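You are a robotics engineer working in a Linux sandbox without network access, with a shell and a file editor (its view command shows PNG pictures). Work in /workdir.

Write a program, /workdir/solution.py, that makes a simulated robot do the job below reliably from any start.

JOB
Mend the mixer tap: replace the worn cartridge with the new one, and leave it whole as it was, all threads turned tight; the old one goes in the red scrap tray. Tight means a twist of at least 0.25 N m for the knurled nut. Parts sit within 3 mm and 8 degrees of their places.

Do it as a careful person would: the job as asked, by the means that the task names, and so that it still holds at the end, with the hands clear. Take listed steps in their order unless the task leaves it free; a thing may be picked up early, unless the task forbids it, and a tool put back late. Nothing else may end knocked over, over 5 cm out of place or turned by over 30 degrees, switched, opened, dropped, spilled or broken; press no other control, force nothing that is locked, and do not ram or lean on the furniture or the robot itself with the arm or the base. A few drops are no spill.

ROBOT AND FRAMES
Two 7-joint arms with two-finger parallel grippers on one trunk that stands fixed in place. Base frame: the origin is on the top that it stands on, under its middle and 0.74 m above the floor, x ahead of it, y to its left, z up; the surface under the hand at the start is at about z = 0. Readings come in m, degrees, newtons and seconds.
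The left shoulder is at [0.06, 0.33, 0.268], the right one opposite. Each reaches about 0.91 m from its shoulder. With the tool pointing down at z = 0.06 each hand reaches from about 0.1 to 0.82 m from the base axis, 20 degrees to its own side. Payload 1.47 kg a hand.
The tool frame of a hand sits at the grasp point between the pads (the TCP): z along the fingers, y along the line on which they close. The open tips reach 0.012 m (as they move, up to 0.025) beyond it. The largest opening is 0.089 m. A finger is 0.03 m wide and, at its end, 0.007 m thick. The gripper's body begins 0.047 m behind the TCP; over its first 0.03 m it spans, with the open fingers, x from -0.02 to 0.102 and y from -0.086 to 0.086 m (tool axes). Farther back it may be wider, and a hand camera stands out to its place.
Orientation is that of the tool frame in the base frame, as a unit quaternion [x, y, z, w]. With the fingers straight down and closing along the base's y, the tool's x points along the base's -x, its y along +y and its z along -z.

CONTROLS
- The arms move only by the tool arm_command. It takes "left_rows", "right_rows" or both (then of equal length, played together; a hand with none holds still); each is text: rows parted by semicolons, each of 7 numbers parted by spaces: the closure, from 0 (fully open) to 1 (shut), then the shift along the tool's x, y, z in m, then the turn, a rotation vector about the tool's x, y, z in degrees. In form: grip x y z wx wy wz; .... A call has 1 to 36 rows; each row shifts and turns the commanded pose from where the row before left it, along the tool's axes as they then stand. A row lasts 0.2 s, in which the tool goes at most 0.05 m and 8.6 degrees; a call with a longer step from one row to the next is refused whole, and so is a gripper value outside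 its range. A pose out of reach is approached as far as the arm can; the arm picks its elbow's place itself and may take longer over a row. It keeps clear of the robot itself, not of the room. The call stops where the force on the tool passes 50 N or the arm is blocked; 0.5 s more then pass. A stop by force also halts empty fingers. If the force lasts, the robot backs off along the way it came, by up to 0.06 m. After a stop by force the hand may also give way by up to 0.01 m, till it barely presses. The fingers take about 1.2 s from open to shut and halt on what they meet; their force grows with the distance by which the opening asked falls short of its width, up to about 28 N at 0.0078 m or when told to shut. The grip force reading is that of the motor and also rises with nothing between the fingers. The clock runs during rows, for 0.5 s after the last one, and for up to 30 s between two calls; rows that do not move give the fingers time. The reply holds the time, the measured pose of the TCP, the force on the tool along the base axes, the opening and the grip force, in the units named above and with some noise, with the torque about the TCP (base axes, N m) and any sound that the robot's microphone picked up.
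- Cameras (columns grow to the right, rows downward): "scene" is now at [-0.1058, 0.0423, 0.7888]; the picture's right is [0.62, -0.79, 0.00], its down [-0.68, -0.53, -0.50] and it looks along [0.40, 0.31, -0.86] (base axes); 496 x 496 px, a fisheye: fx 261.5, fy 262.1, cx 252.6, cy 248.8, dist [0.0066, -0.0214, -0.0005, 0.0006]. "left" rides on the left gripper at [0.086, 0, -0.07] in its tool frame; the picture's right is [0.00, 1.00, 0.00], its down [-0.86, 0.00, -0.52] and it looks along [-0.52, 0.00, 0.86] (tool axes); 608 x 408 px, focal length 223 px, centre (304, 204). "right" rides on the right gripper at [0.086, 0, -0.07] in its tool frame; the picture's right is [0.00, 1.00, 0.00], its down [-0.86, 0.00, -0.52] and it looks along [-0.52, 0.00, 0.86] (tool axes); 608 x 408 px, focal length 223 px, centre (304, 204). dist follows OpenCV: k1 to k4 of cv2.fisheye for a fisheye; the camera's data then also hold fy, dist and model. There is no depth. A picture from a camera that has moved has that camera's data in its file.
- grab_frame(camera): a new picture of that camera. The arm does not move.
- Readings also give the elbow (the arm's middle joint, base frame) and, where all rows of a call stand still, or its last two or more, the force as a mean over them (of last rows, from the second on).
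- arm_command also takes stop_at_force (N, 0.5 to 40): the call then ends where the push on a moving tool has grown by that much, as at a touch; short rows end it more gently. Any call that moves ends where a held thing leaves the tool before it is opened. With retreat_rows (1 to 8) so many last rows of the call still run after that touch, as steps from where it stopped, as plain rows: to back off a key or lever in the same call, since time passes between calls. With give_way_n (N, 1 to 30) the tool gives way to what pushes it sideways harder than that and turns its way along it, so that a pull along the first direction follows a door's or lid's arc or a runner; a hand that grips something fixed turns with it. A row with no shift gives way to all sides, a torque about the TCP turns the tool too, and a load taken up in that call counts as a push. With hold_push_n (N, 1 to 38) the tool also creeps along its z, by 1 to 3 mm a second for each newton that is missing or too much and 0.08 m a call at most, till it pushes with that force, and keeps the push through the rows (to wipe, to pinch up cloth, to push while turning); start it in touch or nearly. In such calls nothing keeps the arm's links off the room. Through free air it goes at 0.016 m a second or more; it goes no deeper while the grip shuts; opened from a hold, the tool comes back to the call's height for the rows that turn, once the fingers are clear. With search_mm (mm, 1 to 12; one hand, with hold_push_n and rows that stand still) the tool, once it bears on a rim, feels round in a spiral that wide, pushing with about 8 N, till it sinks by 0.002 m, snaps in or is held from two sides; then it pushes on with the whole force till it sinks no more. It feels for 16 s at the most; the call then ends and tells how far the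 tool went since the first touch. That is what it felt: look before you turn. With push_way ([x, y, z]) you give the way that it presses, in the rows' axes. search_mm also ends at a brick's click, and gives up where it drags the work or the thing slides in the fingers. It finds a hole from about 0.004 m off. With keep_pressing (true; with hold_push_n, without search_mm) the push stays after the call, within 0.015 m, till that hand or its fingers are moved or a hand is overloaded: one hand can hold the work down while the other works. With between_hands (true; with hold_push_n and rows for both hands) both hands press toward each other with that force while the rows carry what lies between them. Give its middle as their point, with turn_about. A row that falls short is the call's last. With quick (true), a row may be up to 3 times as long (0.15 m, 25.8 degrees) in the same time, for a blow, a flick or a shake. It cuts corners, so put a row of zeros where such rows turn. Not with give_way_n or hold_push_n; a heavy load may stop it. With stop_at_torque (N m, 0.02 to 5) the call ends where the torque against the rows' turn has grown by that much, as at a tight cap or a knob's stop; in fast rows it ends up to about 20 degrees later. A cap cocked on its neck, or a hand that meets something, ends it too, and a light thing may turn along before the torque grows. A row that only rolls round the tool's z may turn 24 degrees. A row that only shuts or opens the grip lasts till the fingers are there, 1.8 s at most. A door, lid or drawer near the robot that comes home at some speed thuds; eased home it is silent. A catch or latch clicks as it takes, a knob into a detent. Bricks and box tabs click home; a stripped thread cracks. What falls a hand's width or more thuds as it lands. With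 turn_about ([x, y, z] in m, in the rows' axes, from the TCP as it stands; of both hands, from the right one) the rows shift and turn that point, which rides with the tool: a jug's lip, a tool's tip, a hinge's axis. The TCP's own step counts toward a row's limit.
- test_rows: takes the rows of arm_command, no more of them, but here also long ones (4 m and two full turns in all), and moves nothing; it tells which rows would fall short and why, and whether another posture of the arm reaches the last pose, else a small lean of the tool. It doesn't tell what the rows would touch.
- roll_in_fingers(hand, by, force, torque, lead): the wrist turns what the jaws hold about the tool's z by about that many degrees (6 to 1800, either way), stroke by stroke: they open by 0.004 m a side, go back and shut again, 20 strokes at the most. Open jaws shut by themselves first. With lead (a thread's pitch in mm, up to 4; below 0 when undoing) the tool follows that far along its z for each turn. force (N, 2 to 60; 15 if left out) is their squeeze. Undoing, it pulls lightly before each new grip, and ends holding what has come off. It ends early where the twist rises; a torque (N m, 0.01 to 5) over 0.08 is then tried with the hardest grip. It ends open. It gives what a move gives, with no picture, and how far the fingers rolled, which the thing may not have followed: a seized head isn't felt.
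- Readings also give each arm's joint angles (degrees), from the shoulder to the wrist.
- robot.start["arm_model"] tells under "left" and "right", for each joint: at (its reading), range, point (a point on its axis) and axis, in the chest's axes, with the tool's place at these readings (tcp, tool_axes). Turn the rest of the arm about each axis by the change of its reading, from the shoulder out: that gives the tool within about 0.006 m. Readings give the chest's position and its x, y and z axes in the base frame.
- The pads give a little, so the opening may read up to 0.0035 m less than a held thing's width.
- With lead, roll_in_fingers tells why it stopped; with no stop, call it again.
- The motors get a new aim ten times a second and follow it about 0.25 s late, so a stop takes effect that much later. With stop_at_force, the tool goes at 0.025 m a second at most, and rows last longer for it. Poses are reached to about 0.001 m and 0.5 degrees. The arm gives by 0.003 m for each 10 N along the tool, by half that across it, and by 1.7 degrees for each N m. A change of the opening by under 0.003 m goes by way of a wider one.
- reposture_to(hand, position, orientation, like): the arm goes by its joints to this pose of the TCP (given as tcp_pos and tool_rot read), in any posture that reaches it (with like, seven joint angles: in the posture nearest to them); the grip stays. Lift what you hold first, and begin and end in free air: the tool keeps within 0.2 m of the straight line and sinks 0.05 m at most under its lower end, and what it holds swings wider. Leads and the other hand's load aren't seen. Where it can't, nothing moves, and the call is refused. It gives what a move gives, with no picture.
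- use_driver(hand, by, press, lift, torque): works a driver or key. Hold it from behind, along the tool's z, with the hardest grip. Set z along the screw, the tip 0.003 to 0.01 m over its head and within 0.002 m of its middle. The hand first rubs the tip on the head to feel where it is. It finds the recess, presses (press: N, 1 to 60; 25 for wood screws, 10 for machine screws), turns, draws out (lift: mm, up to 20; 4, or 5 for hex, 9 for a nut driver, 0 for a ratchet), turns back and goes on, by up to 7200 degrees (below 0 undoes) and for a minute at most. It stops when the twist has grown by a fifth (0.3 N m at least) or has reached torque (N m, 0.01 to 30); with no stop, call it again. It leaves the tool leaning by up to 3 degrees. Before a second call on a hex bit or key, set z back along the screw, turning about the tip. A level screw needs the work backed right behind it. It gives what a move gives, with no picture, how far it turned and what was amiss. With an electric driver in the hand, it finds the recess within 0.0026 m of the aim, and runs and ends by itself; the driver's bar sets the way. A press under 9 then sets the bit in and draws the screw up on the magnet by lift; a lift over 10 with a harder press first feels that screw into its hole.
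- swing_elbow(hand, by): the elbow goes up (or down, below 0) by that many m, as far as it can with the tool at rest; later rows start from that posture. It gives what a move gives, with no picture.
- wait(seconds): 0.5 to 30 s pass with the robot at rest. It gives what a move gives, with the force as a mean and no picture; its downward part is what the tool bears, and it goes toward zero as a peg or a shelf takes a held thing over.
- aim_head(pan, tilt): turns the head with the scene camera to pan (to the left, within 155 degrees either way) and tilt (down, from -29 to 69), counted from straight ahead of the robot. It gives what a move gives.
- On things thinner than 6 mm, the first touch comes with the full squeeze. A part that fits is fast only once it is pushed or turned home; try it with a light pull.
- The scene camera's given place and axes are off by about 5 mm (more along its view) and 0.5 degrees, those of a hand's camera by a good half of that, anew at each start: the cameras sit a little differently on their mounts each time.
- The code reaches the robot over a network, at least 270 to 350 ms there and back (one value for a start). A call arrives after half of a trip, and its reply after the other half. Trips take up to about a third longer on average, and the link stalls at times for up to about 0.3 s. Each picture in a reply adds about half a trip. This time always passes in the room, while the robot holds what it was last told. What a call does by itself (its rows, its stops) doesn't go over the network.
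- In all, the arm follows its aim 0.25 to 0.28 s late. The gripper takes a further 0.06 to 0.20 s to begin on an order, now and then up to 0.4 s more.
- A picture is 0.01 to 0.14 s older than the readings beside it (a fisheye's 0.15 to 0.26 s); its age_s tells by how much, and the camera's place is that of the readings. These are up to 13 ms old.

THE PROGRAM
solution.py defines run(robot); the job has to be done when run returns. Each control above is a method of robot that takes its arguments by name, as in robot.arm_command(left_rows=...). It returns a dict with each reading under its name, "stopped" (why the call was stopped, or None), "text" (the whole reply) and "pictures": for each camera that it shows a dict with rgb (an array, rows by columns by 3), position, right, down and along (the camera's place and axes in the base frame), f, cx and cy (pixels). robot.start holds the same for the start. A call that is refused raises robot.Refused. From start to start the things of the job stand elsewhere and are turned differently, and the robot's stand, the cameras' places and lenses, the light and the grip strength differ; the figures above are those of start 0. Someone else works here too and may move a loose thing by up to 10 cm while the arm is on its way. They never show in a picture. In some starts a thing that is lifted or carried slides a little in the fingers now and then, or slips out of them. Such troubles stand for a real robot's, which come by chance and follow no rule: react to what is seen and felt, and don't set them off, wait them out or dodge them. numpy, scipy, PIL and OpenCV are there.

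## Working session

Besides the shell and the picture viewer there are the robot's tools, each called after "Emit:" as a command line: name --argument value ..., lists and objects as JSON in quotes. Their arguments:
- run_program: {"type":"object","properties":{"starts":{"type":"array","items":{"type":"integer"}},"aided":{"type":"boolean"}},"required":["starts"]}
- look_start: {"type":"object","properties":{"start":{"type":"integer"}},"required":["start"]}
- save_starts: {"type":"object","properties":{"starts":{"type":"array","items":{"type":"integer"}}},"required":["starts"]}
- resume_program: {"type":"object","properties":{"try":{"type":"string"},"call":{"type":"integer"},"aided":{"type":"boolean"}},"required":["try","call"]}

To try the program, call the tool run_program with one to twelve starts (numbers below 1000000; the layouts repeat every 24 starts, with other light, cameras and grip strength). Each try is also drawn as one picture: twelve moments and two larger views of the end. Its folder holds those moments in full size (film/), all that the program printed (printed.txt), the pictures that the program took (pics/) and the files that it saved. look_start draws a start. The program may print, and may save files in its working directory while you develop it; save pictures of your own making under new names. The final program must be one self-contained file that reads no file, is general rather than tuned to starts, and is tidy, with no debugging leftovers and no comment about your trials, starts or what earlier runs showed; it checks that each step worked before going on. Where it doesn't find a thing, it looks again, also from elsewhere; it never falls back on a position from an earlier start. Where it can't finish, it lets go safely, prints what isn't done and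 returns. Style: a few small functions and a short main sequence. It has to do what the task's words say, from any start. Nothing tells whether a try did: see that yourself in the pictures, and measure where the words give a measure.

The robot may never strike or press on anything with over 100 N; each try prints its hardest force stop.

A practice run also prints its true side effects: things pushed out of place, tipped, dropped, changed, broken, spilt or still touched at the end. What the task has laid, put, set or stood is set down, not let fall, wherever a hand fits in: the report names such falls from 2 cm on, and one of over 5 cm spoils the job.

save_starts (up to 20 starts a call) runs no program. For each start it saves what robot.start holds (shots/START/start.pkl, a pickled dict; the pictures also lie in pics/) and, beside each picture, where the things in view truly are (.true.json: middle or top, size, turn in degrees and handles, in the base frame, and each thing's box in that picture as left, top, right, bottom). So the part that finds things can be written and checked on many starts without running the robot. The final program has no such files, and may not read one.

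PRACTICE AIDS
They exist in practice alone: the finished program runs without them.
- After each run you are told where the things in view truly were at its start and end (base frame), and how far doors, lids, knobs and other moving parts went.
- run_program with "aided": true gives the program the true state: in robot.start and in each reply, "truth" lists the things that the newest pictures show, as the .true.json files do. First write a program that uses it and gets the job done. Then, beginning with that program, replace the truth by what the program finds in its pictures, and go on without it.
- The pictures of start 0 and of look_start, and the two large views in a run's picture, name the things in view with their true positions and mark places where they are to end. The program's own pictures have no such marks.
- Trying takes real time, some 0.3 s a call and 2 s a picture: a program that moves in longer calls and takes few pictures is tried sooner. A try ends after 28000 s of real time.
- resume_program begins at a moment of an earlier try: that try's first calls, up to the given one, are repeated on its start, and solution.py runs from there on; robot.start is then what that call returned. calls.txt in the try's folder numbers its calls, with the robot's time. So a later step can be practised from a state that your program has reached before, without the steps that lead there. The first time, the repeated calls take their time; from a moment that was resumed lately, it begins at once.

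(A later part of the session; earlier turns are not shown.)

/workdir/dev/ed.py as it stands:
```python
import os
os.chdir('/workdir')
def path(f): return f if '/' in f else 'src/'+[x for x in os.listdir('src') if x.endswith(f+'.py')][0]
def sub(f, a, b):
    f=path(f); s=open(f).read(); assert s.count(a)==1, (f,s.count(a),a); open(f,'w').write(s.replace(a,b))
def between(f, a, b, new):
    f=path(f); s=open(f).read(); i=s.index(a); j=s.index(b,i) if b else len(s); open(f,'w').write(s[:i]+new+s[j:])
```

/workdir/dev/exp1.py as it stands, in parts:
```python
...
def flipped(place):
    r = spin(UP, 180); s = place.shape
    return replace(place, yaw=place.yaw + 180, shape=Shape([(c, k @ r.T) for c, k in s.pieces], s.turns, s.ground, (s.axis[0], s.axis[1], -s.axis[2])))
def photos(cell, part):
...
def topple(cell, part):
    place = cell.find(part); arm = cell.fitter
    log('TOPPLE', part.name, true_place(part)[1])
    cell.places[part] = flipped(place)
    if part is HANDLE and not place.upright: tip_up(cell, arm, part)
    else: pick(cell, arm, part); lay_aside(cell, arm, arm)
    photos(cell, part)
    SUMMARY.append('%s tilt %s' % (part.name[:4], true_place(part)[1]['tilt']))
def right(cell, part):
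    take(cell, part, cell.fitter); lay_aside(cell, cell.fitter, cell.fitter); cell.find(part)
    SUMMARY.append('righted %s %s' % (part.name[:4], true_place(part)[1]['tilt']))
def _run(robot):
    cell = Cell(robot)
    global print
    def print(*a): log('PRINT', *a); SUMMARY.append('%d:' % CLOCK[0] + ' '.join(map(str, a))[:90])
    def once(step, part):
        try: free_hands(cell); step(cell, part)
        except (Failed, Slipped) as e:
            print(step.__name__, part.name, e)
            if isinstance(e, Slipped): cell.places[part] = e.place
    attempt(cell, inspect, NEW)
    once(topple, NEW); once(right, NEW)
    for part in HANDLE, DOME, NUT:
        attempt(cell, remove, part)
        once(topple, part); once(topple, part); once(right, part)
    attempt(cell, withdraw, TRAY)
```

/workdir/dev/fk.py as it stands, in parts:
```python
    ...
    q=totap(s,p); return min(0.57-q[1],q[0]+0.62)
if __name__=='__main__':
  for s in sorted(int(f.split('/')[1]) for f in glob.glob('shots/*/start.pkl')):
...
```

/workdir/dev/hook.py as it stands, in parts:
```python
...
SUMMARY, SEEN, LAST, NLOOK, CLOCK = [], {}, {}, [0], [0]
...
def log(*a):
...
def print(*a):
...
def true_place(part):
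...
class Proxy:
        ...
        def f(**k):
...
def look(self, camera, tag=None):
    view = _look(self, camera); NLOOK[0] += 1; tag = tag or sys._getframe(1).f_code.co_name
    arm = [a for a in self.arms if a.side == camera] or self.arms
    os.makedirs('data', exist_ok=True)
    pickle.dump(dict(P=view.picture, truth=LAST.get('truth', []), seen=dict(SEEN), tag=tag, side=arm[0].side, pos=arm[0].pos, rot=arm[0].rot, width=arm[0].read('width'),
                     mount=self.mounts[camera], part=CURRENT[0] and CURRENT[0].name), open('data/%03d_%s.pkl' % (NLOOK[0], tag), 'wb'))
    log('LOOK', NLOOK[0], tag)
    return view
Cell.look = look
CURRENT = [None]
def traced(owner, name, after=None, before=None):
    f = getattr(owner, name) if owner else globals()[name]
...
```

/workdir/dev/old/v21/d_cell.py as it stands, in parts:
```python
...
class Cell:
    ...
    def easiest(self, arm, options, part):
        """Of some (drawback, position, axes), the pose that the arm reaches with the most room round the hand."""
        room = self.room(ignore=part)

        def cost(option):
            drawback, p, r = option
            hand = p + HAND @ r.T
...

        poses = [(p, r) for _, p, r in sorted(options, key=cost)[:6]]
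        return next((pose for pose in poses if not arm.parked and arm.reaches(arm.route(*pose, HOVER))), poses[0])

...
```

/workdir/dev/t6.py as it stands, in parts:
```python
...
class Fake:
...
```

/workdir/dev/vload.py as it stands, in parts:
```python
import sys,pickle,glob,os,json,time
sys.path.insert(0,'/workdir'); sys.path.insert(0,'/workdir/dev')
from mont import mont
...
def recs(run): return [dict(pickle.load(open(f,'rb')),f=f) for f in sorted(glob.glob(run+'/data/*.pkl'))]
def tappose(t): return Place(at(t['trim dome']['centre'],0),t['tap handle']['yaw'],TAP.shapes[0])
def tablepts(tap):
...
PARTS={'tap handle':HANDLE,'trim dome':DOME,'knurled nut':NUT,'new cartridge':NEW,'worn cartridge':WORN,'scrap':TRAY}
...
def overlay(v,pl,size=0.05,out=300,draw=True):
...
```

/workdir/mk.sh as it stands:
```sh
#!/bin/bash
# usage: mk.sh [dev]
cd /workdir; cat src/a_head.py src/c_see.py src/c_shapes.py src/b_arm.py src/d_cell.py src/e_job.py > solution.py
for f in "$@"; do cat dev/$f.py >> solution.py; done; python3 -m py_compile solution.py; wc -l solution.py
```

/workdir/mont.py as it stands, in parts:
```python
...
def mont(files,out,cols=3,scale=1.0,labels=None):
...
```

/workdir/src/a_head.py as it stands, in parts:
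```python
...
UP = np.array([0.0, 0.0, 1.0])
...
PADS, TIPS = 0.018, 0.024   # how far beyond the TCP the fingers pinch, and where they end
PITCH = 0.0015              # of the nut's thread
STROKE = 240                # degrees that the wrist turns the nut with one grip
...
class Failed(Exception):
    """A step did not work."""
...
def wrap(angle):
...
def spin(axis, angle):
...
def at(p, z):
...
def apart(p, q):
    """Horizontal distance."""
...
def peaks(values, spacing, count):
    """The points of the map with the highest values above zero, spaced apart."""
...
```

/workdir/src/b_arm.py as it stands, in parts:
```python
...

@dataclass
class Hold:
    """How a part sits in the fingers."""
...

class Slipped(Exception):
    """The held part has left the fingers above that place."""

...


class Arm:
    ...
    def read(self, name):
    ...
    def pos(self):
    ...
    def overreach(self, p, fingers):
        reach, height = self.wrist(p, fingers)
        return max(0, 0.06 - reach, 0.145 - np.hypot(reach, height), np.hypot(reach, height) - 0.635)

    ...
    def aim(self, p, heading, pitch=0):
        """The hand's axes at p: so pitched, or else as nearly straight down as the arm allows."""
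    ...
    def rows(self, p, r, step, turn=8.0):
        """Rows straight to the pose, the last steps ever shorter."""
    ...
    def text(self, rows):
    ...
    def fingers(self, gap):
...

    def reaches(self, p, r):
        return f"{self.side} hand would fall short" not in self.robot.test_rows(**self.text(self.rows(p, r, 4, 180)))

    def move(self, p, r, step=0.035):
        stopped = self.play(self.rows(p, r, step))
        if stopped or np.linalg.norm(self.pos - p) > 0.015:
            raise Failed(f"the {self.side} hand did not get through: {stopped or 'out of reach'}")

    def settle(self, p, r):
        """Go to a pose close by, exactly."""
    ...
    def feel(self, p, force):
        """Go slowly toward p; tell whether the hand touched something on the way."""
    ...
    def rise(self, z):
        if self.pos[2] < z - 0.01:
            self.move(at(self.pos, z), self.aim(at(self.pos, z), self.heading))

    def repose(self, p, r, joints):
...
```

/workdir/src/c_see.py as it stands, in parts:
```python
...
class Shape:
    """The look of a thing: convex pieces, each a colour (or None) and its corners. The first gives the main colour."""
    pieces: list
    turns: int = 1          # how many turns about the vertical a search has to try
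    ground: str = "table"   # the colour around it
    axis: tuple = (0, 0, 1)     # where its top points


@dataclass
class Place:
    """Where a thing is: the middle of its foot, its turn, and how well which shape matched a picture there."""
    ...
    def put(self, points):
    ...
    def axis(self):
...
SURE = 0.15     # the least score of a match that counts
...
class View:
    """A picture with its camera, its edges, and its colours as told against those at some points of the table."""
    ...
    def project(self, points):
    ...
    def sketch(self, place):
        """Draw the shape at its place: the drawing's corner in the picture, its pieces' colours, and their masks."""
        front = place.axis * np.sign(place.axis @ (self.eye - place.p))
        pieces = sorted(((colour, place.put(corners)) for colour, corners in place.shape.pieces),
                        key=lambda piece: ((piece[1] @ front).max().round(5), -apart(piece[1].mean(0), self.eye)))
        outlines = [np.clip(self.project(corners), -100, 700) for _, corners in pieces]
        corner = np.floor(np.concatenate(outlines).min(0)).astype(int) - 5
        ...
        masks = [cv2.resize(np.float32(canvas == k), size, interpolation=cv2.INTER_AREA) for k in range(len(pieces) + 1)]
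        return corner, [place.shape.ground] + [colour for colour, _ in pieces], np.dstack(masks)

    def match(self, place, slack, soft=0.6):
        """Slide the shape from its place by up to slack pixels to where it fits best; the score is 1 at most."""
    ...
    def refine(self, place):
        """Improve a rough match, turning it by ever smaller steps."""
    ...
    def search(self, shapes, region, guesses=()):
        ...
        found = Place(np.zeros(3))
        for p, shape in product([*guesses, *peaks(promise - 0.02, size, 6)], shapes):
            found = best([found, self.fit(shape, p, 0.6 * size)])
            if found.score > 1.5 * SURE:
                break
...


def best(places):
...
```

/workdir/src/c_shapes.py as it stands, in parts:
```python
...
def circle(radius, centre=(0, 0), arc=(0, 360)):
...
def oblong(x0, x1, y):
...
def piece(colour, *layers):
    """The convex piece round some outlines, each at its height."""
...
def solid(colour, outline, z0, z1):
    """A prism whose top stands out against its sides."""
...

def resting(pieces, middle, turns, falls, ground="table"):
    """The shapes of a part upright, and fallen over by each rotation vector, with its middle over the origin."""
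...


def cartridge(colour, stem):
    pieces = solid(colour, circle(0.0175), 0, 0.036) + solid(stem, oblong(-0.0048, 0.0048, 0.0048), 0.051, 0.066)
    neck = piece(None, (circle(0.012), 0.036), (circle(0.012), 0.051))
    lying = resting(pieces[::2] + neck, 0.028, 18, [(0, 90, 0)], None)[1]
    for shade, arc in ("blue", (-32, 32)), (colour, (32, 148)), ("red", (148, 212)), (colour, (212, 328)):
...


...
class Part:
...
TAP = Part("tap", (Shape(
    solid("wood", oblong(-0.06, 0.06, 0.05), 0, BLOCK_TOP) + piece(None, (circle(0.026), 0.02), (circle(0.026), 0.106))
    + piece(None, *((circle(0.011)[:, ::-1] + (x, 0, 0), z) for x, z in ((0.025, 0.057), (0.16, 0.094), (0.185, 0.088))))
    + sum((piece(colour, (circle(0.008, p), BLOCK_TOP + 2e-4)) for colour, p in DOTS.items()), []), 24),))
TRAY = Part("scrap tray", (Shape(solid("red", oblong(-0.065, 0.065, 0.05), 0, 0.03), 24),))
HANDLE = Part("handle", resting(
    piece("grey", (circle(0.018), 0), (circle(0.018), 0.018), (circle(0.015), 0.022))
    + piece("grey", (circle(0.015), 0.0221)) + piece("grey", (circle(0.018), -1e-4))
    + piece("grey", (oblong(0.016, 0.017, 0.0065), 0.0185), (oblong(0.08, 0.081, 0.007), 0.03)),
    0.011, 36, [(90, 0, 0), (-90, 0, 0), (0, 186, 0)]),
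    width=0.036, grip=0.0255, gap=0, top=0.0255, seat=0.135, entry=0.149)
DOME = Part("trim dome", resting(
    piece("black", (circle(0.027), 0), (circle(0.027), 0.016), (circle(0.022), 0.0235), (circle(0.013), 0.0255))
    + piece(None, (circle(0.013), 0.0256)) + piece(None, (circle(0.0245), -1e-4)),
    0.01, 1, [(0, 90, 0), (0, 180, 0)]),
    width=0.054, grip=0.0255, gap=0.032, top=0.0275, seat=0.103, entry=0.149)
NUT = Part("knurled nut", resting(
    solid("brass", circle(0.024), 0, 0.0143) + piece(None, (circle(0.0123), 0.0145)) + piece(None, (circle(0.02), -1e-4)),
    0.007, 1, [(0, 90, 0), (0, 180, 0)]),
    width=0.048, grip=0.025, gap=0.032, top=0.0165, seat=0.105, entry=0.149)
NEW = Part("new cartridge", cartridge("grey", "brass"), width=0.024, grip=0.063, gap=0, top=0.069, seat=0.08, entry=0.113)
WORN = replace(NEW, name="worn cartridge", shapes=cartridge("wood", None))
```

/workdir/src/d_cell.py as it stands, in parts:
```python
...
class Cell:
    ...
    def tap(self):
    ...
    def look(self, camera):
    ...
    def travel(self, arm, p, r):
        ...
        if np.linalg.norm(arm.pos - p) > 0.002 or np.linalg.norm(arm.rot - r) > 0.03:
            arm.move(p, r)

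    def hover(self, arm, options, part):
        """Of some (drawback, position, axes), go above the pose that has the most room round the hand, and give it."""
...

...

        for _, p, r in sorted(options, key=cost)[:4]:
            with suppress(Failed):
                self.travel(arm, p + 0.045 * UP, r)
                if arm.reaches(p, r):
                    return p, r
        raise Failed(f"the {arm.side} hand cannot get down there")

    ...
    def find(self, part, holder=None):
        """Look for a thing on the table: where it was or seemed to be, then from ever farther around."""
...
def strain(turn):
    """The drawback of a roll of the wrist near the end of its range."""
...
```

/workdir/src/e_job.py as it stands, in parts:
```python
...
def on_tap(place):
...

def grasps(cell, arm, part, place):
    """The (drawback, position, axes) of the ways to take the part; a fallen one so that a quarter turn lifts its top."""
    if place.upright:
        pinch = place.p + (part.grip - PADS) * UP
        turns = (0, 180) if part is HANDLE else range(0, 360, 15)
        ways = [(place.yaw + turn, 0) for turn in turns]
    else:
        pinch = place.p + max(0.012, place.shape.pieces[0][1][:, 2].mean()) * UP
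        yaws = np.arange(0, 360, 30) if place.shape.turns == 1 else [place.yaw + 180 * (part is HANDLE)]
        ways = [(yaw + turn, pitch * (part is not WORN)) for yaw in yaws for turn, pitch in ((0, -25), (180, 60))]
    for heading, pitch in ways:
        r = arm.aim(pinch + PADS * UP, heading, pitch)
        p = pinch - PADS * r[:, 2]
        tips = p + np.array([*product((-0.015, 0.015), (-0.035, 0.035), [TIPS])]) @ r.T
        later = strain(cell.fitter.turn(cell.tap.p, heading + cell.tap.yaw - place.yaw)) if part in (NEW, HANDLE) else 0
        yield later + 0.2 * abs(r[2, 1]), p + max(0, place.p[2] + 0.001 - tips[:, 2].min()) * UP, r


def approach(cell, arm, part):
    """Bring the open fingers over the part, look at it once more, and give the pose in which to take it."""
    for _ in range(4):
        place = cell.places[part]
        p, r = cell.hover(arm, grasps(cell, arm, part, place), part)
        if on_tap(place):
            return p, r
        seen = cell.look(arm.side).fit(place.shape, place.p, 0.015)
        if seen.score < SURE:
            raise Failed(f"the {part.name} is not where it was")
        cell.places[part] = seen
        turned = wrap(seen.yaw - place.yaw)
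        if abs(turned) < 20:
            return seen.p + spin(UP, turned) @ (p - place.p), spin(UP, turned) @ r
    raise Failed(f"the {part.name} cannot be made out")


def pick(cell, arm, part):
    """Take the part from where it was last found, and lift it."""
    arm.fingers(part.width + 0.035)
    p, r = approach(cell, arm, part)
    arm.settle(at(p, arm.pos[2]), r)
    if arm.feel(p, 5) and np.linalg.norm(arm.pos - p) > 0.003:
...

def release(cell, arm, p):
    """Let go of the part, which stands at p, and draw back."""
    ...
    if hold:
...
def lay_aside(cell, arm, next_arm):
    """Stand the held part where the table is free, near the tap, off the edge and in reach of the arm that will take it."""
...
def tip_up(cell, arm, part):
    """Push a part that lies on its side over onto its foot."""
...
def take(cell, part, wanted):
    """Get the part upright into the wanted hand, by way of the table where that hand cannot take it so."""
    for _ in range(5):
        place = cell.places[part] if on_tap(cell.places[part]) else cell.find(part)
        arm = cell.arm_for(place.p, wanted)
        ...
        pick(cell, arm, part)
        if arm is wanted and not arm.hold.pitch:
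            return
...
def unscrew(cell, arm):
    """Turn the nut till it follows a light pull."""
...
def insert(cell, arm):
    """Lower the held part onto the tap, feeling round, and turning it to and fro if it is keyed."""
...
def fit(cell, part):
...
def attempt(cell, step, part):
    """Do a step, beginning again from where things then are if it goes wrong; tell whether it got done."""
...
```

```bash
cd /workdir; cat > lg.sh <<'E'
#!/bin/bash
# lg.sh run start t0 t1 [width]
awk -v a=$3 -v b=$4 '$1>=a && $1<=b' /workdir/runs/$1_start$2/log.txt | grep -v LOOK | sed -e 's/ T \[[^]]*\]//' -e 's/  */ /g' -e 's/the force on the tool changed by as much as/touch/' -e 's/, /,/g' | cut -c1-${5:-190}
E
chmod +x lg.sh; ./lg.sh 022 0 100 116; echo; ./lg.sh 022 0 195 226;  echo; ./lg.sh 022 11 78 96
```

```text
 104.2 reposture_to l [0.774,0.2108,0.2298] h 228.8 lean 10.9 F [-0.2,0.2,-0.8] w 0.0588 J [ 8 48 2 49 -1 71 -120] 
 105.6 move l [0.7722,0.2115,0.2078] h 229.6 lean 9.1 F [0.0,-0.3,0.3] w 0.0588 J [ 6 67 4 17 3 90 -122] 
 105.6 PRINT topple new cartridge the left hand cannot get down there
 107.2 fingers l [0.7719,0.2115,0.2074] h 229.6 lean 9.0 F [0.15,0.16,0.09] w 0.0787 J [ 6 67 4 17 3 90 -122] 
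 108.5 move l [0.7709,0.2128,0.2182] h 229.6 lean 9.1 F [0.7,0.4,0.2] w 0.0787 J [ 5 63 4 22 3 88 -122] 
 108.5 PRINT right new cartridge the left hand did not get through: out of reach
 110.0 fingers l [0.7706,0.2126,0.2176] h 229.6 lean 9.1 F [0.19,0.12,0.06] w 0.0889 J [ 5 63 4 22 3 88 -122] 
 111.0 move l [0.769,0.2133,0.2239] h 229.6 lean 9.1 F [-0.1,0.2,-1.1] w 0.0889 J [ 5 62 5 23 2 88 -122] 
 111.0 PRINT remove handle: the left hand did not get through: out of reach
 112.1 fingers l [0.769,0.2133,0.2243] h 229.6 lean 9.1 F [-0.12,0.17,-0.25] w 0.0889 J [ 5 62 5 23 2 88 -122] 
 113.5 move l [0.7663,0.2146,0.2351] h 229.7 lean 9.1 F [-0.2,-0.6,-0.3] w 0.0889 J [ 5 60 6 25 1 89 -122] 
 113.5 PRINT remove handle: the left hand did not get through: out of reach
 115.8 fingers l [0.7665,0.2152,0.2357] h 229.7 lean 9.2 F [0.21,0.0,0.19] w 0.0 J [ 5 60 6 25 1 88 -122] 

 195.0 move l [0.4221,0.1984,0.0742] h 186.7 lean 25.1 F [0.0,0.0,-0.2] w 0.0709 J [ -5 -5 21 157 -64 8 -95] 
 196.6 move l [0.4222,0.1996,0.0765] h 186.6 lean 24.7 F [0.2,-0.7,0.1] w 0.0709 J [ -4 -5 20 158 -59 8 -99] 
 199.9 feel l [0.4202,0.1995,0.0291] h 186.6 lean 24.7 F [-0.1,0.4,-0.4] w 0.0709 J [ -6 6 21 151 -95 10 -66] 
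 201.3 move l [0.4215,0.1991,0.03] h 186.8 lean 25.1 F [0.0,-0.4,0.5] w 0.0709 J [ -7 6 21 151 -97 10 -64] 
 203.8 fingers l [0.4214,0.199,0.03] h 186.6 lean 25.1 F [0.01,-0.03,0.02] w 0.0361 J [ -7 6 21 151 -97 10 -64] 
 205.8 move l [0.4221,0.2,0.0599] h 186.8 lean 25.1 F [0.1,-0.9,-0.3] w 0.0361 J [ -7 -1 21 155 -77 8 -83] 
 205.8 HELD handle in tool [ 8.9 -0.6 28.9] centre [30.2 0.3 0.1] yaw err -178.3 tilt 0 pitch 65.0
 209.1 move l [0.4223,0.1996,0.2292] h 186.5 lean 0.2 F [-0.8,-0.1,-1.5] w 0.0361 J [ 17 -16 2 133 0 62 -154] 
 213.2 reposture_to l [0.4086,0.2052,0.2297] h -19.8 lean 0.1 F [0.2,0.5,-0.7] w 0.0361 J [ 18 -19 0 135 0 63 0] 
 216.2 move l [0.4087,0.2044,0.0802] h -19.5 lean 63.2 F [0.3,0.1,-0.7] w 0.0361 J [ 18 40 1 171 0 -95 0] 
 221.1 feel l [0.4085,0.208,0.0246] h -19.3 lean 63.0 F [-0.5,0.3,1.7] w 0.0361 J [ 87 89 -47 164 13 -94 76] stopped in row 14 (left hand): touch 
 222.6 fingers l [0.409,0.2067,0.0246] h -19.3 lean 63.0 F [-0.07,0.01,-0.01] w 0.0558 J [ 88 89 -47 164 13 -94 75] 
 223.9 move l [0.3885,0.2144,0.0344] h -19.4 lean 63.0 F [1.2,-0.7,-0.7] w 0.0558 J [ 96 97 -47 169 16 -94 87] 
 223.9 PRINT topple handle the left hand did not get through: out of reach
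 225.4 fingers l [0.3885,0.2145,0.0342] h -19.3 lean 63.0 F [0.01,0.1,0.02] w 0.076 J [ 96 97 -47 169 16 -94 87] 

 79.2 reposture_to r [0.1283,0.0512,0.2296] h 96.9 lean 0.2 F [-0.2,0.3,-0.1] w 0.0589 J [ 77 -15 2 133 0 62 -17] 
 82.2 move r [0.1279,0.0503,0.0722] h 96.9 lean 59.7 F [1.1,0.2,0.1] w 0.0589 J [ 172 -63 -119 172 -6 -58 -72] 
 82.2 FIT dot 0.42
 84.9 move r [0.1288,0.0523,0.0719] h 98.2 lean 60.1 F [-0.2,0.0,0.2] w 0.0589 J [ 171 -63 -119 172 -7 -56 -72] 
 88.0 feel r [0.1268,0.0516,0.0291] h 98.4 lean 60.2 F [0.2,-0.5,0.4] w 0.0589 J [ 171 -77 -127 168 -10 -57 -85] the right forearm leant on something,up to 26 N 
 89.5 move r [0.1282,0.0523,0.0273] h 98.2 lean 59.9 F [0.2,-0.5,0.1] w 0.0589 J [ 170 -77 -127 168 -10 -56 -84] the right forearm leant on something,up to 30 N 
 91.1 fingers r [0.1283,0.052,0.027] h 98.2 lean 59.9 F [-0.12,0.16,0.55] w 0.035 J [ 170 -77 -127 168 -10 -57 -84] the right forearm leant on something,up to 29 N 
 93.0 move r [0.1313,0.0535,0.0559] h 97.9 lean 59.9 F [0.4,0.9,-0.3] w 0.035 J [ 169 -71 -120 170 -5 -56 -81] the right forearm leant on something,up to 27 N 
 93.0 HELD new cartridge in tool [-16.4 -0.4 25.3] centre [13. -0.5 8.3] yaw err 179.8 tilt 0 pitch -30.0
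```

```bash
cd /workdir; cat > dev/t9.py <<'E'
import sys; sys.path.insert(0,'/workdir/dev')
from vload import *
# crops of toppled parts
def items(runs,pred):
    for run in runs:
        R=recs(run); tap=tappose(R[3]['seen']); tp=tablepts(tap)
        for r in R:
            if r['P'].get('model') or r['tag']=='held': continue
            for t in r['truth']:
                if t['name'] in PARTS and t['name']!='scrap' and t['centre'][2]<0.06 and apart(t['centre'],r['pos'])<0.22 and pred(t,r):
                    yield r,t,View(r['P'],tp,r['mount'])
if __name__=='__main__':
    ims=[];lab=[]
    for r,t,v in items(['runs/022_start11','runs/022_start17'],lambda t,r:t['tilt']>20 and PARTS[t['name']].name==r['part'] and r['tag'] in('peek','approach')):
        ims.append(overlay(v,Place(np.array(t['centre'])-[0,0,.02]),0.06,170,False)); lab.append('%s %d'%(r['f'].split('start')[1].replace('/data','')[:6],t['tilt']))
    print(len(ims)); mont(ims,'v/m.png',9,1,lab)
E
python3 dev/t9.py
```

```text
59
```

View /workdir/v/m.png

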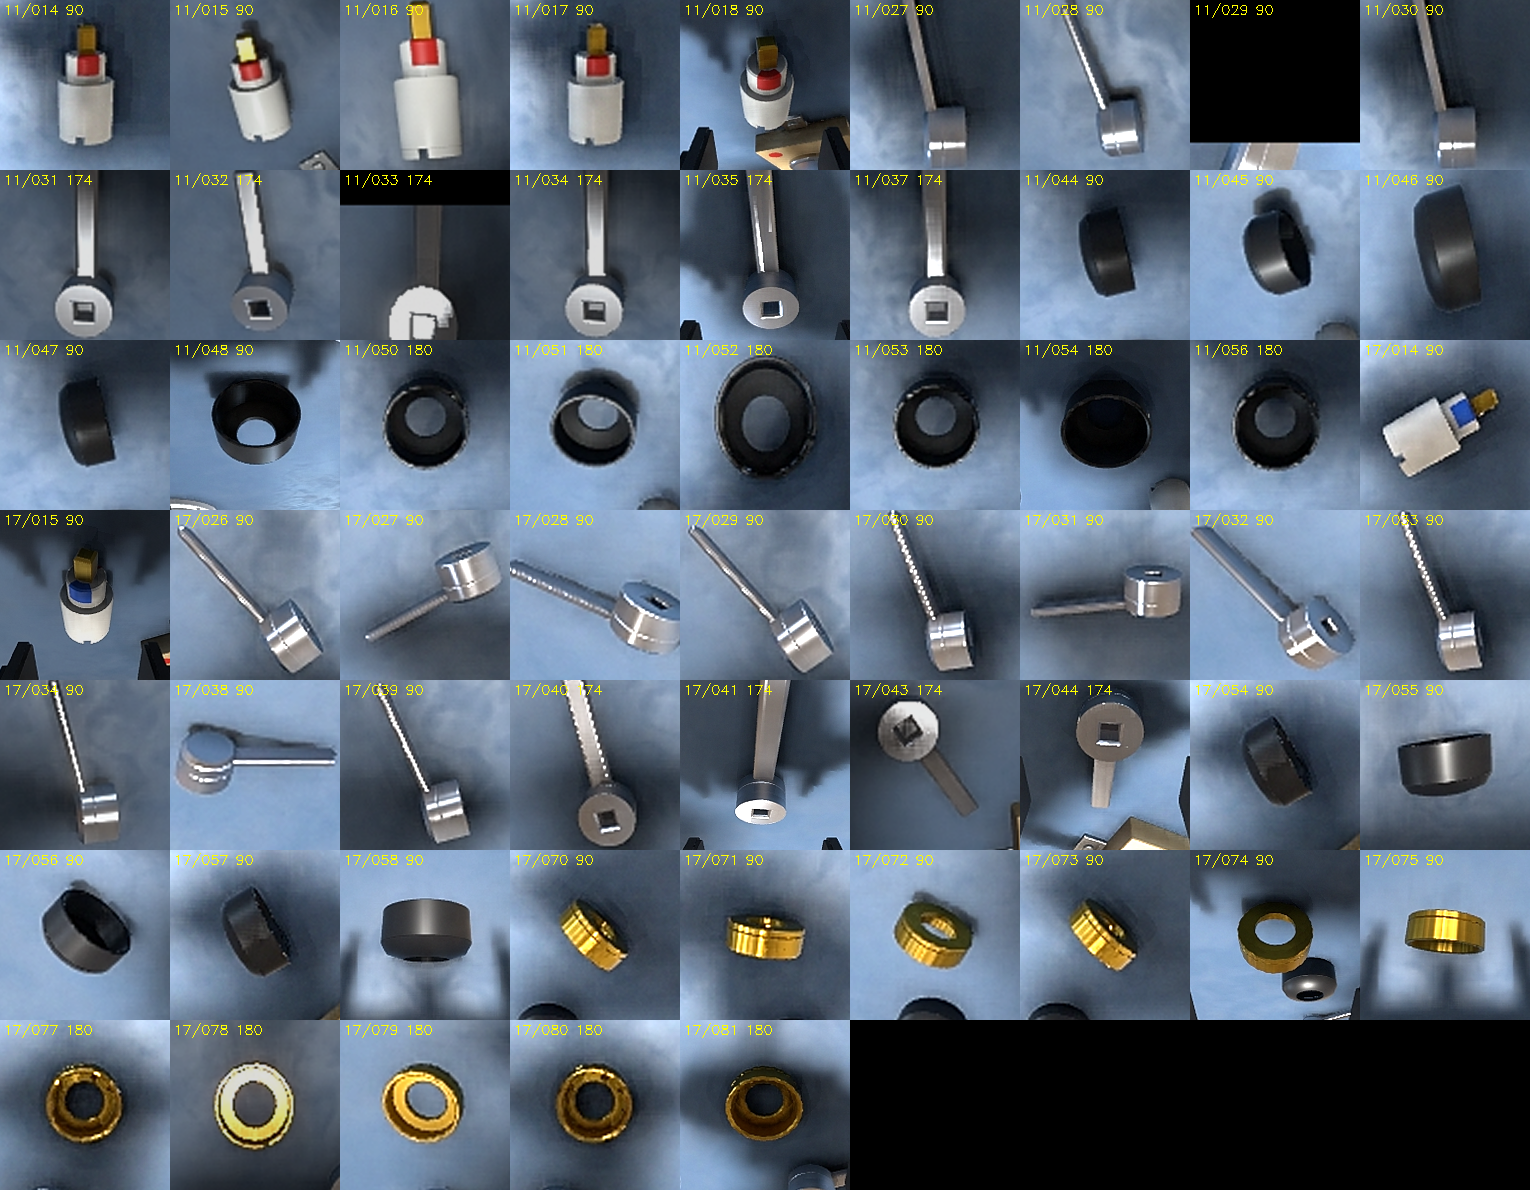

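```bash
cd /workdir; python3 - <<'E'
import sys; sys.path.insert(0,'/workdir/dev')
from ed import *
between('see','    pieces: list\n','@dataclass\nclass Place','''    pieces: list
    turns: int = 1              # how many turns about the vertical a search has to try
    ground: str = "table"       # the colour around it
    axis: tuple = (0, 0, 1)     # where its top points
    underside: tuple = ()       # further pieces that show from the side of its foot


''')
between('see','        front = place.axis','        outlines =','''        shape = place.shape
        pieces = sorted(shape.pieces, key=lambda piece: (np.max(piece[1] @ shape.axis).round(5),
                                                         -apart(place.put(piece[1].mean(0)), self.eye)))
        if place.axis @ (self.eye - place.p) < 0:
            pieces = [*pieces[::-1], *shape.underside]
''')
sub('see','np.clip(self.project(corners), -100, 700)','np.clip(self.project(place.put(corners)), -100, 700)')
sub('see','return corner, [place.shape.ground]','return corner, [shape.ground]')
between('shapes','def resting(','def cartridge(','''def resting(pieces, underside, turns, falls, ground="table"):
    """The shapes of a part upright, and fallen over by each triple of turns about z, x and y."""
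    shapes, body = [Shape(pieces, turns, ground)], pieces[0][1]
    for fall in falls:
        r = Rotation.from_euler("zxy", fall, degrees=True).as_matrix()
        shift = at(r[:, 2] * body[:, 2].max() / 2, np.min(body @ r[2]))
        top, bottom = ([(colour, corners @ r.T - shift) for colour, corners in side] for side in (pieces, underside))
        shapes.append(Shape(top, turns if fall[2] > 90 else max(turns, 18), ground, r[:, 2], bottom))
    return tuple(shapes)


''')
sub('shapes','resting(pieces[::2] + neck, 0.028, 18, [(0, 90, 0)], None)[1]','resting(pieces[:3] + neck, [], 18, [(0, 0, 90)], None)[1]')
between('shapes','HANDLE = Part(','NEW = Part(','''HANDLE = Part("handle", resting(
    piece("grey", (circle(0.018), 0), (circle(0.018), 0.018), (circle(0.015), 0.022)) + piece("grey", (circle(0.015), 0.0221))
    + piece("grey", (oblong(0.016, 0.017, 0.0065), 0.0185), (oblong(0.08, 0.081, 0.007), 0.028), (oblong(0.08, 0.081, 0.007), 0.032)),
    piece("grey", (circle(0.018), 0)) + piece(None, (oblong(-0.006, 0.006, 0.006), 0)),
    36, [(-8, 90, 0), (8, -90, 0), (0, 0, 186)]),
    width=0.036, grip=0.0255, gap=0, top=0.0255, seat=0.135, entry=0.149)
DOME = Part("trim dome", resting(
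    piece("black", (circle(0.027), 0), (circle(0.027), 0.016), (circle(0.022), 0.0235), (circle(0.013), 0.0255))
    + piece(None, (circle(0.013), 0.0256)), piece(None, (circle(0.013), 0.0245)), 1, [(0, 0, 90), (0, 0, 180)]),
    width=0.054, grip=0.0255, gap=0.032, top=0.0275, seat=0.103, entry=0.149)
NUT = Part("knurled nut", resting(
    solid("brass", circle(0.024), 0, 0.0143) + piece(None, (circle(0.0123), 0.0145)),
    piece("brass", (circle(0.02), 0)) + piece(None, (circle(0.0123), 0.012)), 1, [(0, 0, 90), (0, 0, 180)]),
    width=0.048, grip=0.025, gap=0.032, top=0.0165, seat=0.105, entry=0.149)
''')
E
cat > dev/t10.py <<'E'
import sys; sys.path.insert(0,'/workdir/dev')
from t9 import *
name=sys.argv[1]; runs=sys.argv[2:] or ['runs/022_start11','runs/022_start17']
ims=[];lab=[]
for r,t,v in items(runs,lambda t,r:name in t['name'] and PARTS[t['name']].name==r['part'] and r['tag'] in('peek','approach','find')):
    part=PARTS[t['name']]; p=at(t['centre'],0)
    if not (np.abs(v.project(p)-[304,204])<[280,190]).all(): continue
    fs=[v.fit(s,p,0.04 if part is HANDLE else 0.02) for s in part.shapes]; b=best(fs); k=part.shapes.index(b.shape)
    tilt=np.degrees(np.arccos(b.axis[2])); ok=abs(tilt-t['tilt'])<20
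    print(r['f'].split('start')[1].replace('/data','')[:-4],'tilt',t['tilt'],' '.join('%.2f'%f.score for f in fs),'' if ok else 'WRONG','yaw %.0f/%.0f'%(b.yaw,t['yaw']))
    ims.append(overlay(v,b,0.05 if part is not HANDLE else 0.09,200)); lab.append('%s %d'%(r['f'].split('start')[1].replace('/data','')[:6],t['tilt']))
mont(ims,'v/m_%s.png'%name,7,1,lab)
E
(python3 dev/t10.py handle > v/a.txt; python3 dev/t10.py new >> v/a.txt) & (python3 dev/t10.py dome > v/b.txt; python3 dev/t10.py nut >> v/b.txt); wait; paste v/a.txt v/b.txt | column -t -s$'\t'
```

```text
bash: column: command not found
```

```bash
cd /workdir; paste -d'|' v/a.txt v/b.txt | sed 's/_peek//g; s/_approach/a/g; s/tilt //g; s/0\./\./g'
```

```text
11/023 0 .29 .15 .15 .20  yaw 232/-128|11/039 0 .49 .20 .32  yaw 0/-119
11/024 0 .29 .15 .15 .20  yaw 232/-128|11/040 0 .49 .20 .32  yaw 0/-119
11/025a 0 .03 .08 .09 .17 WRONG yaw 52/-128|11/041a 0 .34 .15 .19  yaw 0/-119
11/027 90 .16 .20 .30 .16  yaw 56/55|11/042a 0 .33 .08 .18  yaw 0/-119
11/028 90 .19 .15 .24 .15  yaw 57/55|11/044 90 .09 .34 .09  yaw 166/-104
11/030 90 .16 .20 .30 .16  yaw 52/55|11/045 90 .18 .25 .11  yaw 342/-104
11/031 174 .28 .19 .16 .41  yaw 228/48|11/046 90 .08 .37 .08  yaw 166/-104
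11/032 174 .25 .21 .15 .39  yaw 227/48|11/047 90 .09 .33 .09  yaw 167/-104
11/033 174 .13 .09 .08 .16  yaw -4/48|11/048a 90 .26 .45 .20  yaw 166/-104
11/034 174 .29 .20 .17 .43  yaw 227/48|11/050 180 .28 .20 .39  yaw 0/-22
11/035a 174 .27 .17 .12 .46  yaw 228/48|11/051 180 .22 .26 .33  yaw 0/-22
11/037 174 .35 .20 .18 .47  yaw 234/54|11/052 180 .38 .19 .43  yaw 0/-22
17/022 0 .43 .17 .19 .36  yaw 347/-13|11/053 180 .29 .20 .40  yaw 0/-22
17/023 0 .42 .17 .20 .36  yaw 348/-13|11/054a 180 .19 .16 .32  yaw 0/-22
17/024a 0 .03 .09 .17 .04 WRONG yaw 167/-13|11/056 180 .30 .21 .40  yaw 0/-21
17/026 90 .16 .20 .36 .13  yaw 22/20|17/047 0 .45 .18 .27  yaw 0/103
17/027 90 .16 .17 .32 .14  yaw 22/20|17/048 0 .46 .18 .27  yaw 0/103
17/028 90 .15 .17 .23 .14  yaw 21/20|17/049a 0 .16 .07 .04  yaw 0/103
17/029 90 .16 .20 .37 .15  yaw 22/20|17/050 0 .55 .15 .43  yaw 0/103
17/030 90 .21 .20 .36 .19  yaw 359/-1|17/051a 0 .31 .14 .16  yaw 0/103
17/031 90 .20 .20 .31 .19  yaw 2/-1|17/052a 0 .31 .13 .17  yaw 0/103
17/032 90 .18 .18 .23 .15  yaw 0/-1|17/054 90 .11 .35 .09  yaw 75/-16
17/033 90 .21 .20 .38 .20  yaw 0/-1|17/055 90 .14 .41 .16  yaw 72/-16
17/034 90 .13 .12 .23 .12  yaw 8/8|17/056 90 .22 .32 .25  yaw 252/-16
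17/038 90 .16 .15 .24 .17  yaw 8/8|17/057 90 .10 .35 .09  yaw 72/-16
17/039 90 .17 .18 .38 .17  yaw 9/8|17/058a 90 .13 .34 .12  yaw 75/-16
17/040 174 .33 .19 .17 .43  yaw 183/4|17/060 0 .46 .19 .26  yaw 0/108
17/041a 174 .03 .10 .08 .43  yaw 184/4|17/061a 0 .37 .20 .19  yaw 0/108
17/043 174 .33 .20 .18 .49  yaw 24/-156|17/063 0 .46 .19 .27  yaw 0/108
17/044a 174 .15 .11 .11 .38  yaw 24/-156|11/058 0 .54 .11 .40  yaw 0/-15
11/009 0 .38 .15  yaw 99/99|11/059 0 .55 .11 .41  yaw 0/-15
11/010 0 .37 .05  yaw 99/99|11/060a 0 .38 .07 .27  yaw 0/-15
11/011 0 .36 .05  yaw 97/99|11/061a 0 .39 .06 .28  yaw 0/-15
11/012a 0 .42 .10  yaw 98/99|11/062 0 .55 .11 .41  yaw 0/-15
11/014 90 .03 .48  yaw 62/154|11/063a 0 .42 .07 .29  yaw 0/-15
11/015 90 .03 .37  yaw 62/154|11/064a 0 .41 .06 .29  yaw 0/-15
11/016 90 .02 .46  yaw 62/154|11/065 0 .55 .12 .42  yaw 0/-15
11/017 90 .03 .49  yaw 62/154|11/066a 0 .40 .21 .21  yaw 0/-15
11/018a 90 .02 .36  yaw 62/154|17/065 0 .54 .11 .41  yaw 0/78
11/020 0 .35 .04  yaw 328/-33|17/066 0 .55 .11 .42  yaw 0/78
11/021a 0 .37 .18  yaw 301/-56|17/067a 0 .57 .18 .40  yaw 0/78
17/009 0 .39 .04  yaw 178/178|17/068a 0 .58 .17 .41  yaw 0/78
17/010 0 .31 .05  yaw 180/178|17/070 90 .12 .36 .11  yaw 264/-7
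17/011 0 .33 .05  yaw 178/178|17/071 90 .12 .30 .10  yaw 266/-7
17/012a 0 .34 .14  yaw 178/178|17/072 90 .28 .44 .34  yaw 263/-7
17/014 90 .03 .39  yaw 236/-35|17/073 90 .12 .36 .10  yaw 264/-7
17/015a 90 .02 .38  yaw 237/-35|17/074a 90 .13 .44 .14  yaw 268/-7
17/017 0 .39 .06  yaw 4/3|17/075a 90 .06 .27 .06  yaw 84/-7
17/018a 0 .42 .10  yaw 2/3|17/077 180 .42 .12 .41 WRONG yaw 0/87
17/020 0 .38 .06  yaw 52/53|17/078 180 .17 .08 .18  yaw 0/87
|17/079 180 .42 .27 .50  yaw 0/87
|17/080 180 .43 .12 .43 WRONG yaw 0/87
|17/081a 180 .40 .21 .52  yaw 0/87
```

```bash
cd /workdir; python3 - <<'E'
import sys; sys.path.insert(0,'/workdir/dev')
from ed import *
sub('see','''        for p, shape in product([*guesses, *peaks(promise - 0.02, size, 6)], shapes):
            found = best([found, self.fit(shape, p, 0.6 * size)])
''','''        for p in [*guesses, *peaks(promise - 0.02, size, 6)]:
            found = best([found] + [self.fit(shape, p, 0.6 * size) for shape in shapes])
''')
sub('arm','''        return max(0, 0.06 - reach, 0.145 - np.hypot(reach, height), np.hypot(reach, height) - 0.635)''',
'''        span = np.hypot(reach, height)
        return max(0, 0.06 - reach, 0.145 - span, span - 0.63, 0.16 - self.shoulder[2] - height)''')
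sub('arm','''        if self.pos[2] < z - 0.01:
            self.move(at(self.pos, z), self.aim(at(self.pos, z), self.heading))
''','''        if self.pos[2] < z - 0.01:
            self.move(at(self.pos, z), self.aim(at(self.pos, z), self.heading), slack=0.05)
''')
sub('arm','def move(self, p, r, step=0.035):','def move(self, p, r, step=0.035, slack=0.015):')
sub('arm','np.linalg.norm(self.pos - p) > 0.015:','np.linalg.norm(self.pos - p) > slack:')
sub('arm','''    def reaches(self, p, r):
        return f"{self.side} hand would fall short" not in self.robot.test_rows(**self.text(self.rows(p, r, 4, 180)))
''','''    def check_reach(self, p, r):
        if f"{self.side} hand would fall short" in self.robot.test_rows(**self.text(self.rows(p, r, 4, 180))):
            raise Failed(f"the {self.side} hand would fall short")
''')
sub('cell','''> 0.03:
            arm.move(p, r)''','''> 0.03:
            arm.check_reach(p, r)
            arm.move(p, r)''')
sub('cell','''                if arm.reaches(p, r):
                    return p, r
''','''                arm.check_reach(p, r)
                return p, r
''')
sub('cell','sorted(options, key=cost)[:4]','sorted(options, key=cost)[:6]')
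between('arm','@dataclass\nclass Hold','class Slipped','''@dataclass
class Hold:
    """How a part sits in the fingers."""
    part: Part
    yaw: float      # its turn from the hand's heading
    pitch: float    # the hand's pitch for setting it down
    drop: float     # from the pads down to its foot
    true: bool      # whether it stands along the tool's axis


''')
between('job','def grasps(','def release(','''def grasps(cell, arm, part, place):
    """The (drawback, position, axes) of the ways to take the part; a fallen one best so that it can be stood up."""
    if place.upright:
        pinch = place.p + (part.grip - PADS) * UP
        ways = [(0, place.yaw + turn, 0) for turn in range(0, 360, 180 if part is HANDLE else 15)]
    else:
        pinch = place.p + max(0.012, place.shape.pieces[0][1][:, 2].mean()) * UP
        turns = range(0, 360, 15) if place.shape.turns == 1 else (0, -15, 15)
        ways = [(0.003 * abs(turn) * (len(turns) == 3) + 0.3 * (pitch == 0), place.yaw + turn + 180 * (part is HANDLE), pitch)
                for turn in turns for pitch in ([0] if part is WORN else [-25, 0])]
    for drawback, heading, pitch in ways:
        r = arm.aim(pinch + PADS * UP, heading, pitch)
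        p = pinch - PADS * r[:, 2]
        tips = p + np.array([*product((-0.015, 0.015), (-0.035, 0.035), [TIPS])]) @ r.T
        if part in (NEW, HANDLE) and place.upright:
            drawback += strain(cell.fitter.turn(cell.tap.p, heading + cell.tap.yaw - place.yaw))
        yield drawback + 0.2 * abs(r[2, 1]), p + max(0, place.p[2] + 0.001 - tips[:, 2].min()) * UP, r


def approach(cell, arm, part):
    """Bring the open fingers over the part, look at it once more, and give the pose in which to take it."""
    place = cell.places[part]
    p, r = cell.hover(arm, grasps(cell, arm, part, place), part)
    if on_tap(place):
        return p, r
    view = cell.look(arm.side)
    seen = view.refine(view.match(place, 25))
    other = best(view.fit(shape, place.p, 0.015) for shape in part.shapes)
    if seen.score < max(SURE, 0.9 * other.score):
        cell.doubts[part] = other.shape if other.score > SURE else None
        raise Failed(f"the {part.name} is not as it seemed")
    cell.places[part] = seen
    turned = spin(UP, wrap(seen.yaw - place.yaw))
    return seen.p + turned @ (p - place.p), turned @ r


def pick(cell, arm, part):
    """Take the part from where it was last found, and lift it."""
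    arm.fingers(part.width + 0.035)
    p, r = approach(cell, arm, part)
    arm.settle(at(p, arm.pos[2]), r)
    if arm.feel(p, 5) and np.linalg.norm(arm.pos - p) > 0.003:
        raise Failed(f"the fingers met something beside the {part.name}")
    arm.settle(p, r)
    arm.fingers(0)
    place, pitch = cell.places[part], round(np.degrees(np.arctan2(r[2, 0], -r[2, 2])))
    true = place.upright and r[2, 2] > -1.1 and r[2, 2] < -0.999
    if abs(arm.read("width") - part.width) > (0.003 if true else 0.013):
        raise Failed(f"the fingers did not get the {part.name}")
    pitch += 90 * (pitch == -25 and not place.upright and part is not WORN)
    arm.hold = Hold(part, place.yaw - arm.heading, pitch * (not true), part.grip - PADS if place.upright else 0.022, true)
    if part is NUT and on_tap(place):
        unscrew(cell, arm)
    del cell.places[part]
    arm.move(arm.pos + max(0.03, on_tap(place) * (part.entry + 0.008 - place.p[2])) * UP, arm.rot, 0.01)


''')
E
grep -n "def approach" -A22 src/e_job.py | head -5
```

```text
28:def approach(cell, arm, part):
29-    """Bring the open fingers over the part, look at it once more, and give the pose in which to take it."""
30-    place = cell.places[part]
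31-    p, r = cell.hover(arm, grasps(cell, arm, part, place), part)
32-    if on_tap(place):
```

```bash
cd /workdir; python3 - <<'E'
import sys; sys.path.insert(0,'/workdir/dev')
from ed import *
sub('arm','    true: bool      # whether it stands along the tool\'s axis','    ready: bool     # whether it stands upright along the tool\'s axis')
between('job','def approach(','def release(','''def approach(cell, arm, part):
    """Bring the open fingers over the part, look at it once more, and give the pose in which to take it."""
    for _ in range(3):
        place = cell.places[part]
        p, r = cell.hover(arm, grasps(cell, arm, part, place), part)
        if on_tap(place):
            return p, r
        view = cell.look(arm.side)
        same, other = view.refine(view.match(place, 25)), best(view.fit(shape, place.p, 0.015) for shape in part.shapes)
        if max(same.score, other.score) < SURE:
            break
        cell.places[part] = same if same.score > 0.9 * other.score else other
        if cell.places[part] is same:
            turned = spin(UP, same.yaw - place.yaw)
            return same.p + turned @ (p - place.p), turned @ r
    raise Failed(f"the {part.name} is not where it was")


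def pick(cell, arm, part):
    """Take the part from where it was last found, and lift it."""
    arm.fingers(part.width + 0.035)
    p, r = approach(cell, arm, part)
    arm.settle(at(p, arm.pos[2]), r)
    if arm.feel(p, 5) and np.linalg.norm(arm.pos - p) > 0.003:
        raise Failed(f"the fingers met something beside the {part.name}")
    arm.settle(p, r)
    arm.fingers(0)
    place, pitch = cell.places[part], round(np.degrees(np.arctan2(r[2, 0], -r[2, 2])))
    ready = place.upright and r[2, 2] < -0.999
    if abs(arm.read("width") - part.width) > (0.003 if ready else 0.013):
        raise Failed(f"the fingers did not get the {part.name}")
    if pitch == PRONE and not place.upright and part is not WORN:
        pitch += 90
    arm.hold = Hold(part, place.yaw - arm.heading, 0 if ready else pitch, part.grip - PADS if place.upright else 0.022, ready)
    if part is NUT and on_tap(place):
        unscrew(cell, arm)
    del cell.places[part]
    arm.move(arm.pos + max(0.03, on_tap(place) * (part.entry + 0.008 - place.p[2])) * UP, arm.rot, 0.01)


''')
sub('job','[-25, 0]','[PRONE, 0]')
sub('job','if arm is wanted and not arm.hold.pitch:','if arm is wanted and (arm.hold.ready or part is WORN):')
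sub('job','''    for _ in range(5):
        place = cell.places[part] if''','''    for _ in range(6):
        place = cell.places[part] if''')
sub('head','PITCH = 0.0015 ','PRONE = -25                 # the hand\'s pitch for taking a fallen part that is to be stood up\nPITCH = 0.0015 ')
sub('dev/hook.py',"    log('LOOK', NLOOK[0], tag)\n","""    log('LOOK', NLOOK[0], tag)
    for part, place in self.places.items():
        q, t = true_place(part)
        if part is not TAP and t in LAST.get('truth', []) and not t.get('tilt', 0) > 20 and apart(q.p, place.p) > 0.02: log('MOVED', part.name, place.p, q.p)
""")
sub('dev/exp1.py',"""    cell.places[part] = flipped(place)
""","""    cell.places[part] = fake = flipped(place)
    global best
    real, best = best, lambda places: real(places) if sys._getframe(1).f_code.co_name != 'approach' else Place(np.zeros(3))
""")
sub('dev/exp1.py',"""    if part is HANDLE and not place.upright: tip_up(cell, arm, part)
    else: pick(cell, arm, part); lay_aside(cell, arm, arm)
    photos(cell, part)
""","""    try:
        if part is HANDLE and not place.upright: tip_up(cell, arm, part)
        else: pick(cell, arm, part); lay_aside(cell, arm, arm)
    finally: best = real
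    cell.find(part)
""")
sub('dev/exp1.py',"once(right, NEW)","attempt(cell, right, NEW)")
sub('dev/exp1.py',"once(right, part)","attempt(cell, right, part)")
sub('dev/exp1.py',"SUMMARY.append('%d:' % CLOCK[0] + ' '.join(map(str, a))[:90])","SUMMARY.append('%d:' % CLOCK[0] + ' '.join(map(str, a))[:90]); assert len(SUMMARY) < 24")
sub('dev/exp1.py',"r = spin(UP, 180); s = place.shape","r = spin(UP, 180); s = place.shape; sides = [[(c, k @ r.T) for c, k in x] for x in (s.pieces, s.underside)]")
sub('dev/exp1.py',"Shape([(c, k @ r.T) for c, k in s.pieces], s.turns, s.ground, (s.axis[0], s.axis[1], -s.axis[2])))","Fake(sides[0], s.turns, s.ground, r @ s.axis, sides[1]))\nclass Fake(Shape): pass\nPlace.upright = property(lambda s: s.axis[2] > 0.9 and not isinstance(s.shape, Fake))\n_tip = tip_up\ndef tip_up(cell, arm, part):\n    s = cell.places[part].shape\n    if isinstance(s, Fake): cell.places[part].shape = replace(s, axis=-s.axis)\n    _tip(cell, arm, part)")
E
./mk.sh hook exp1
```

```text
1113 solution.py
```

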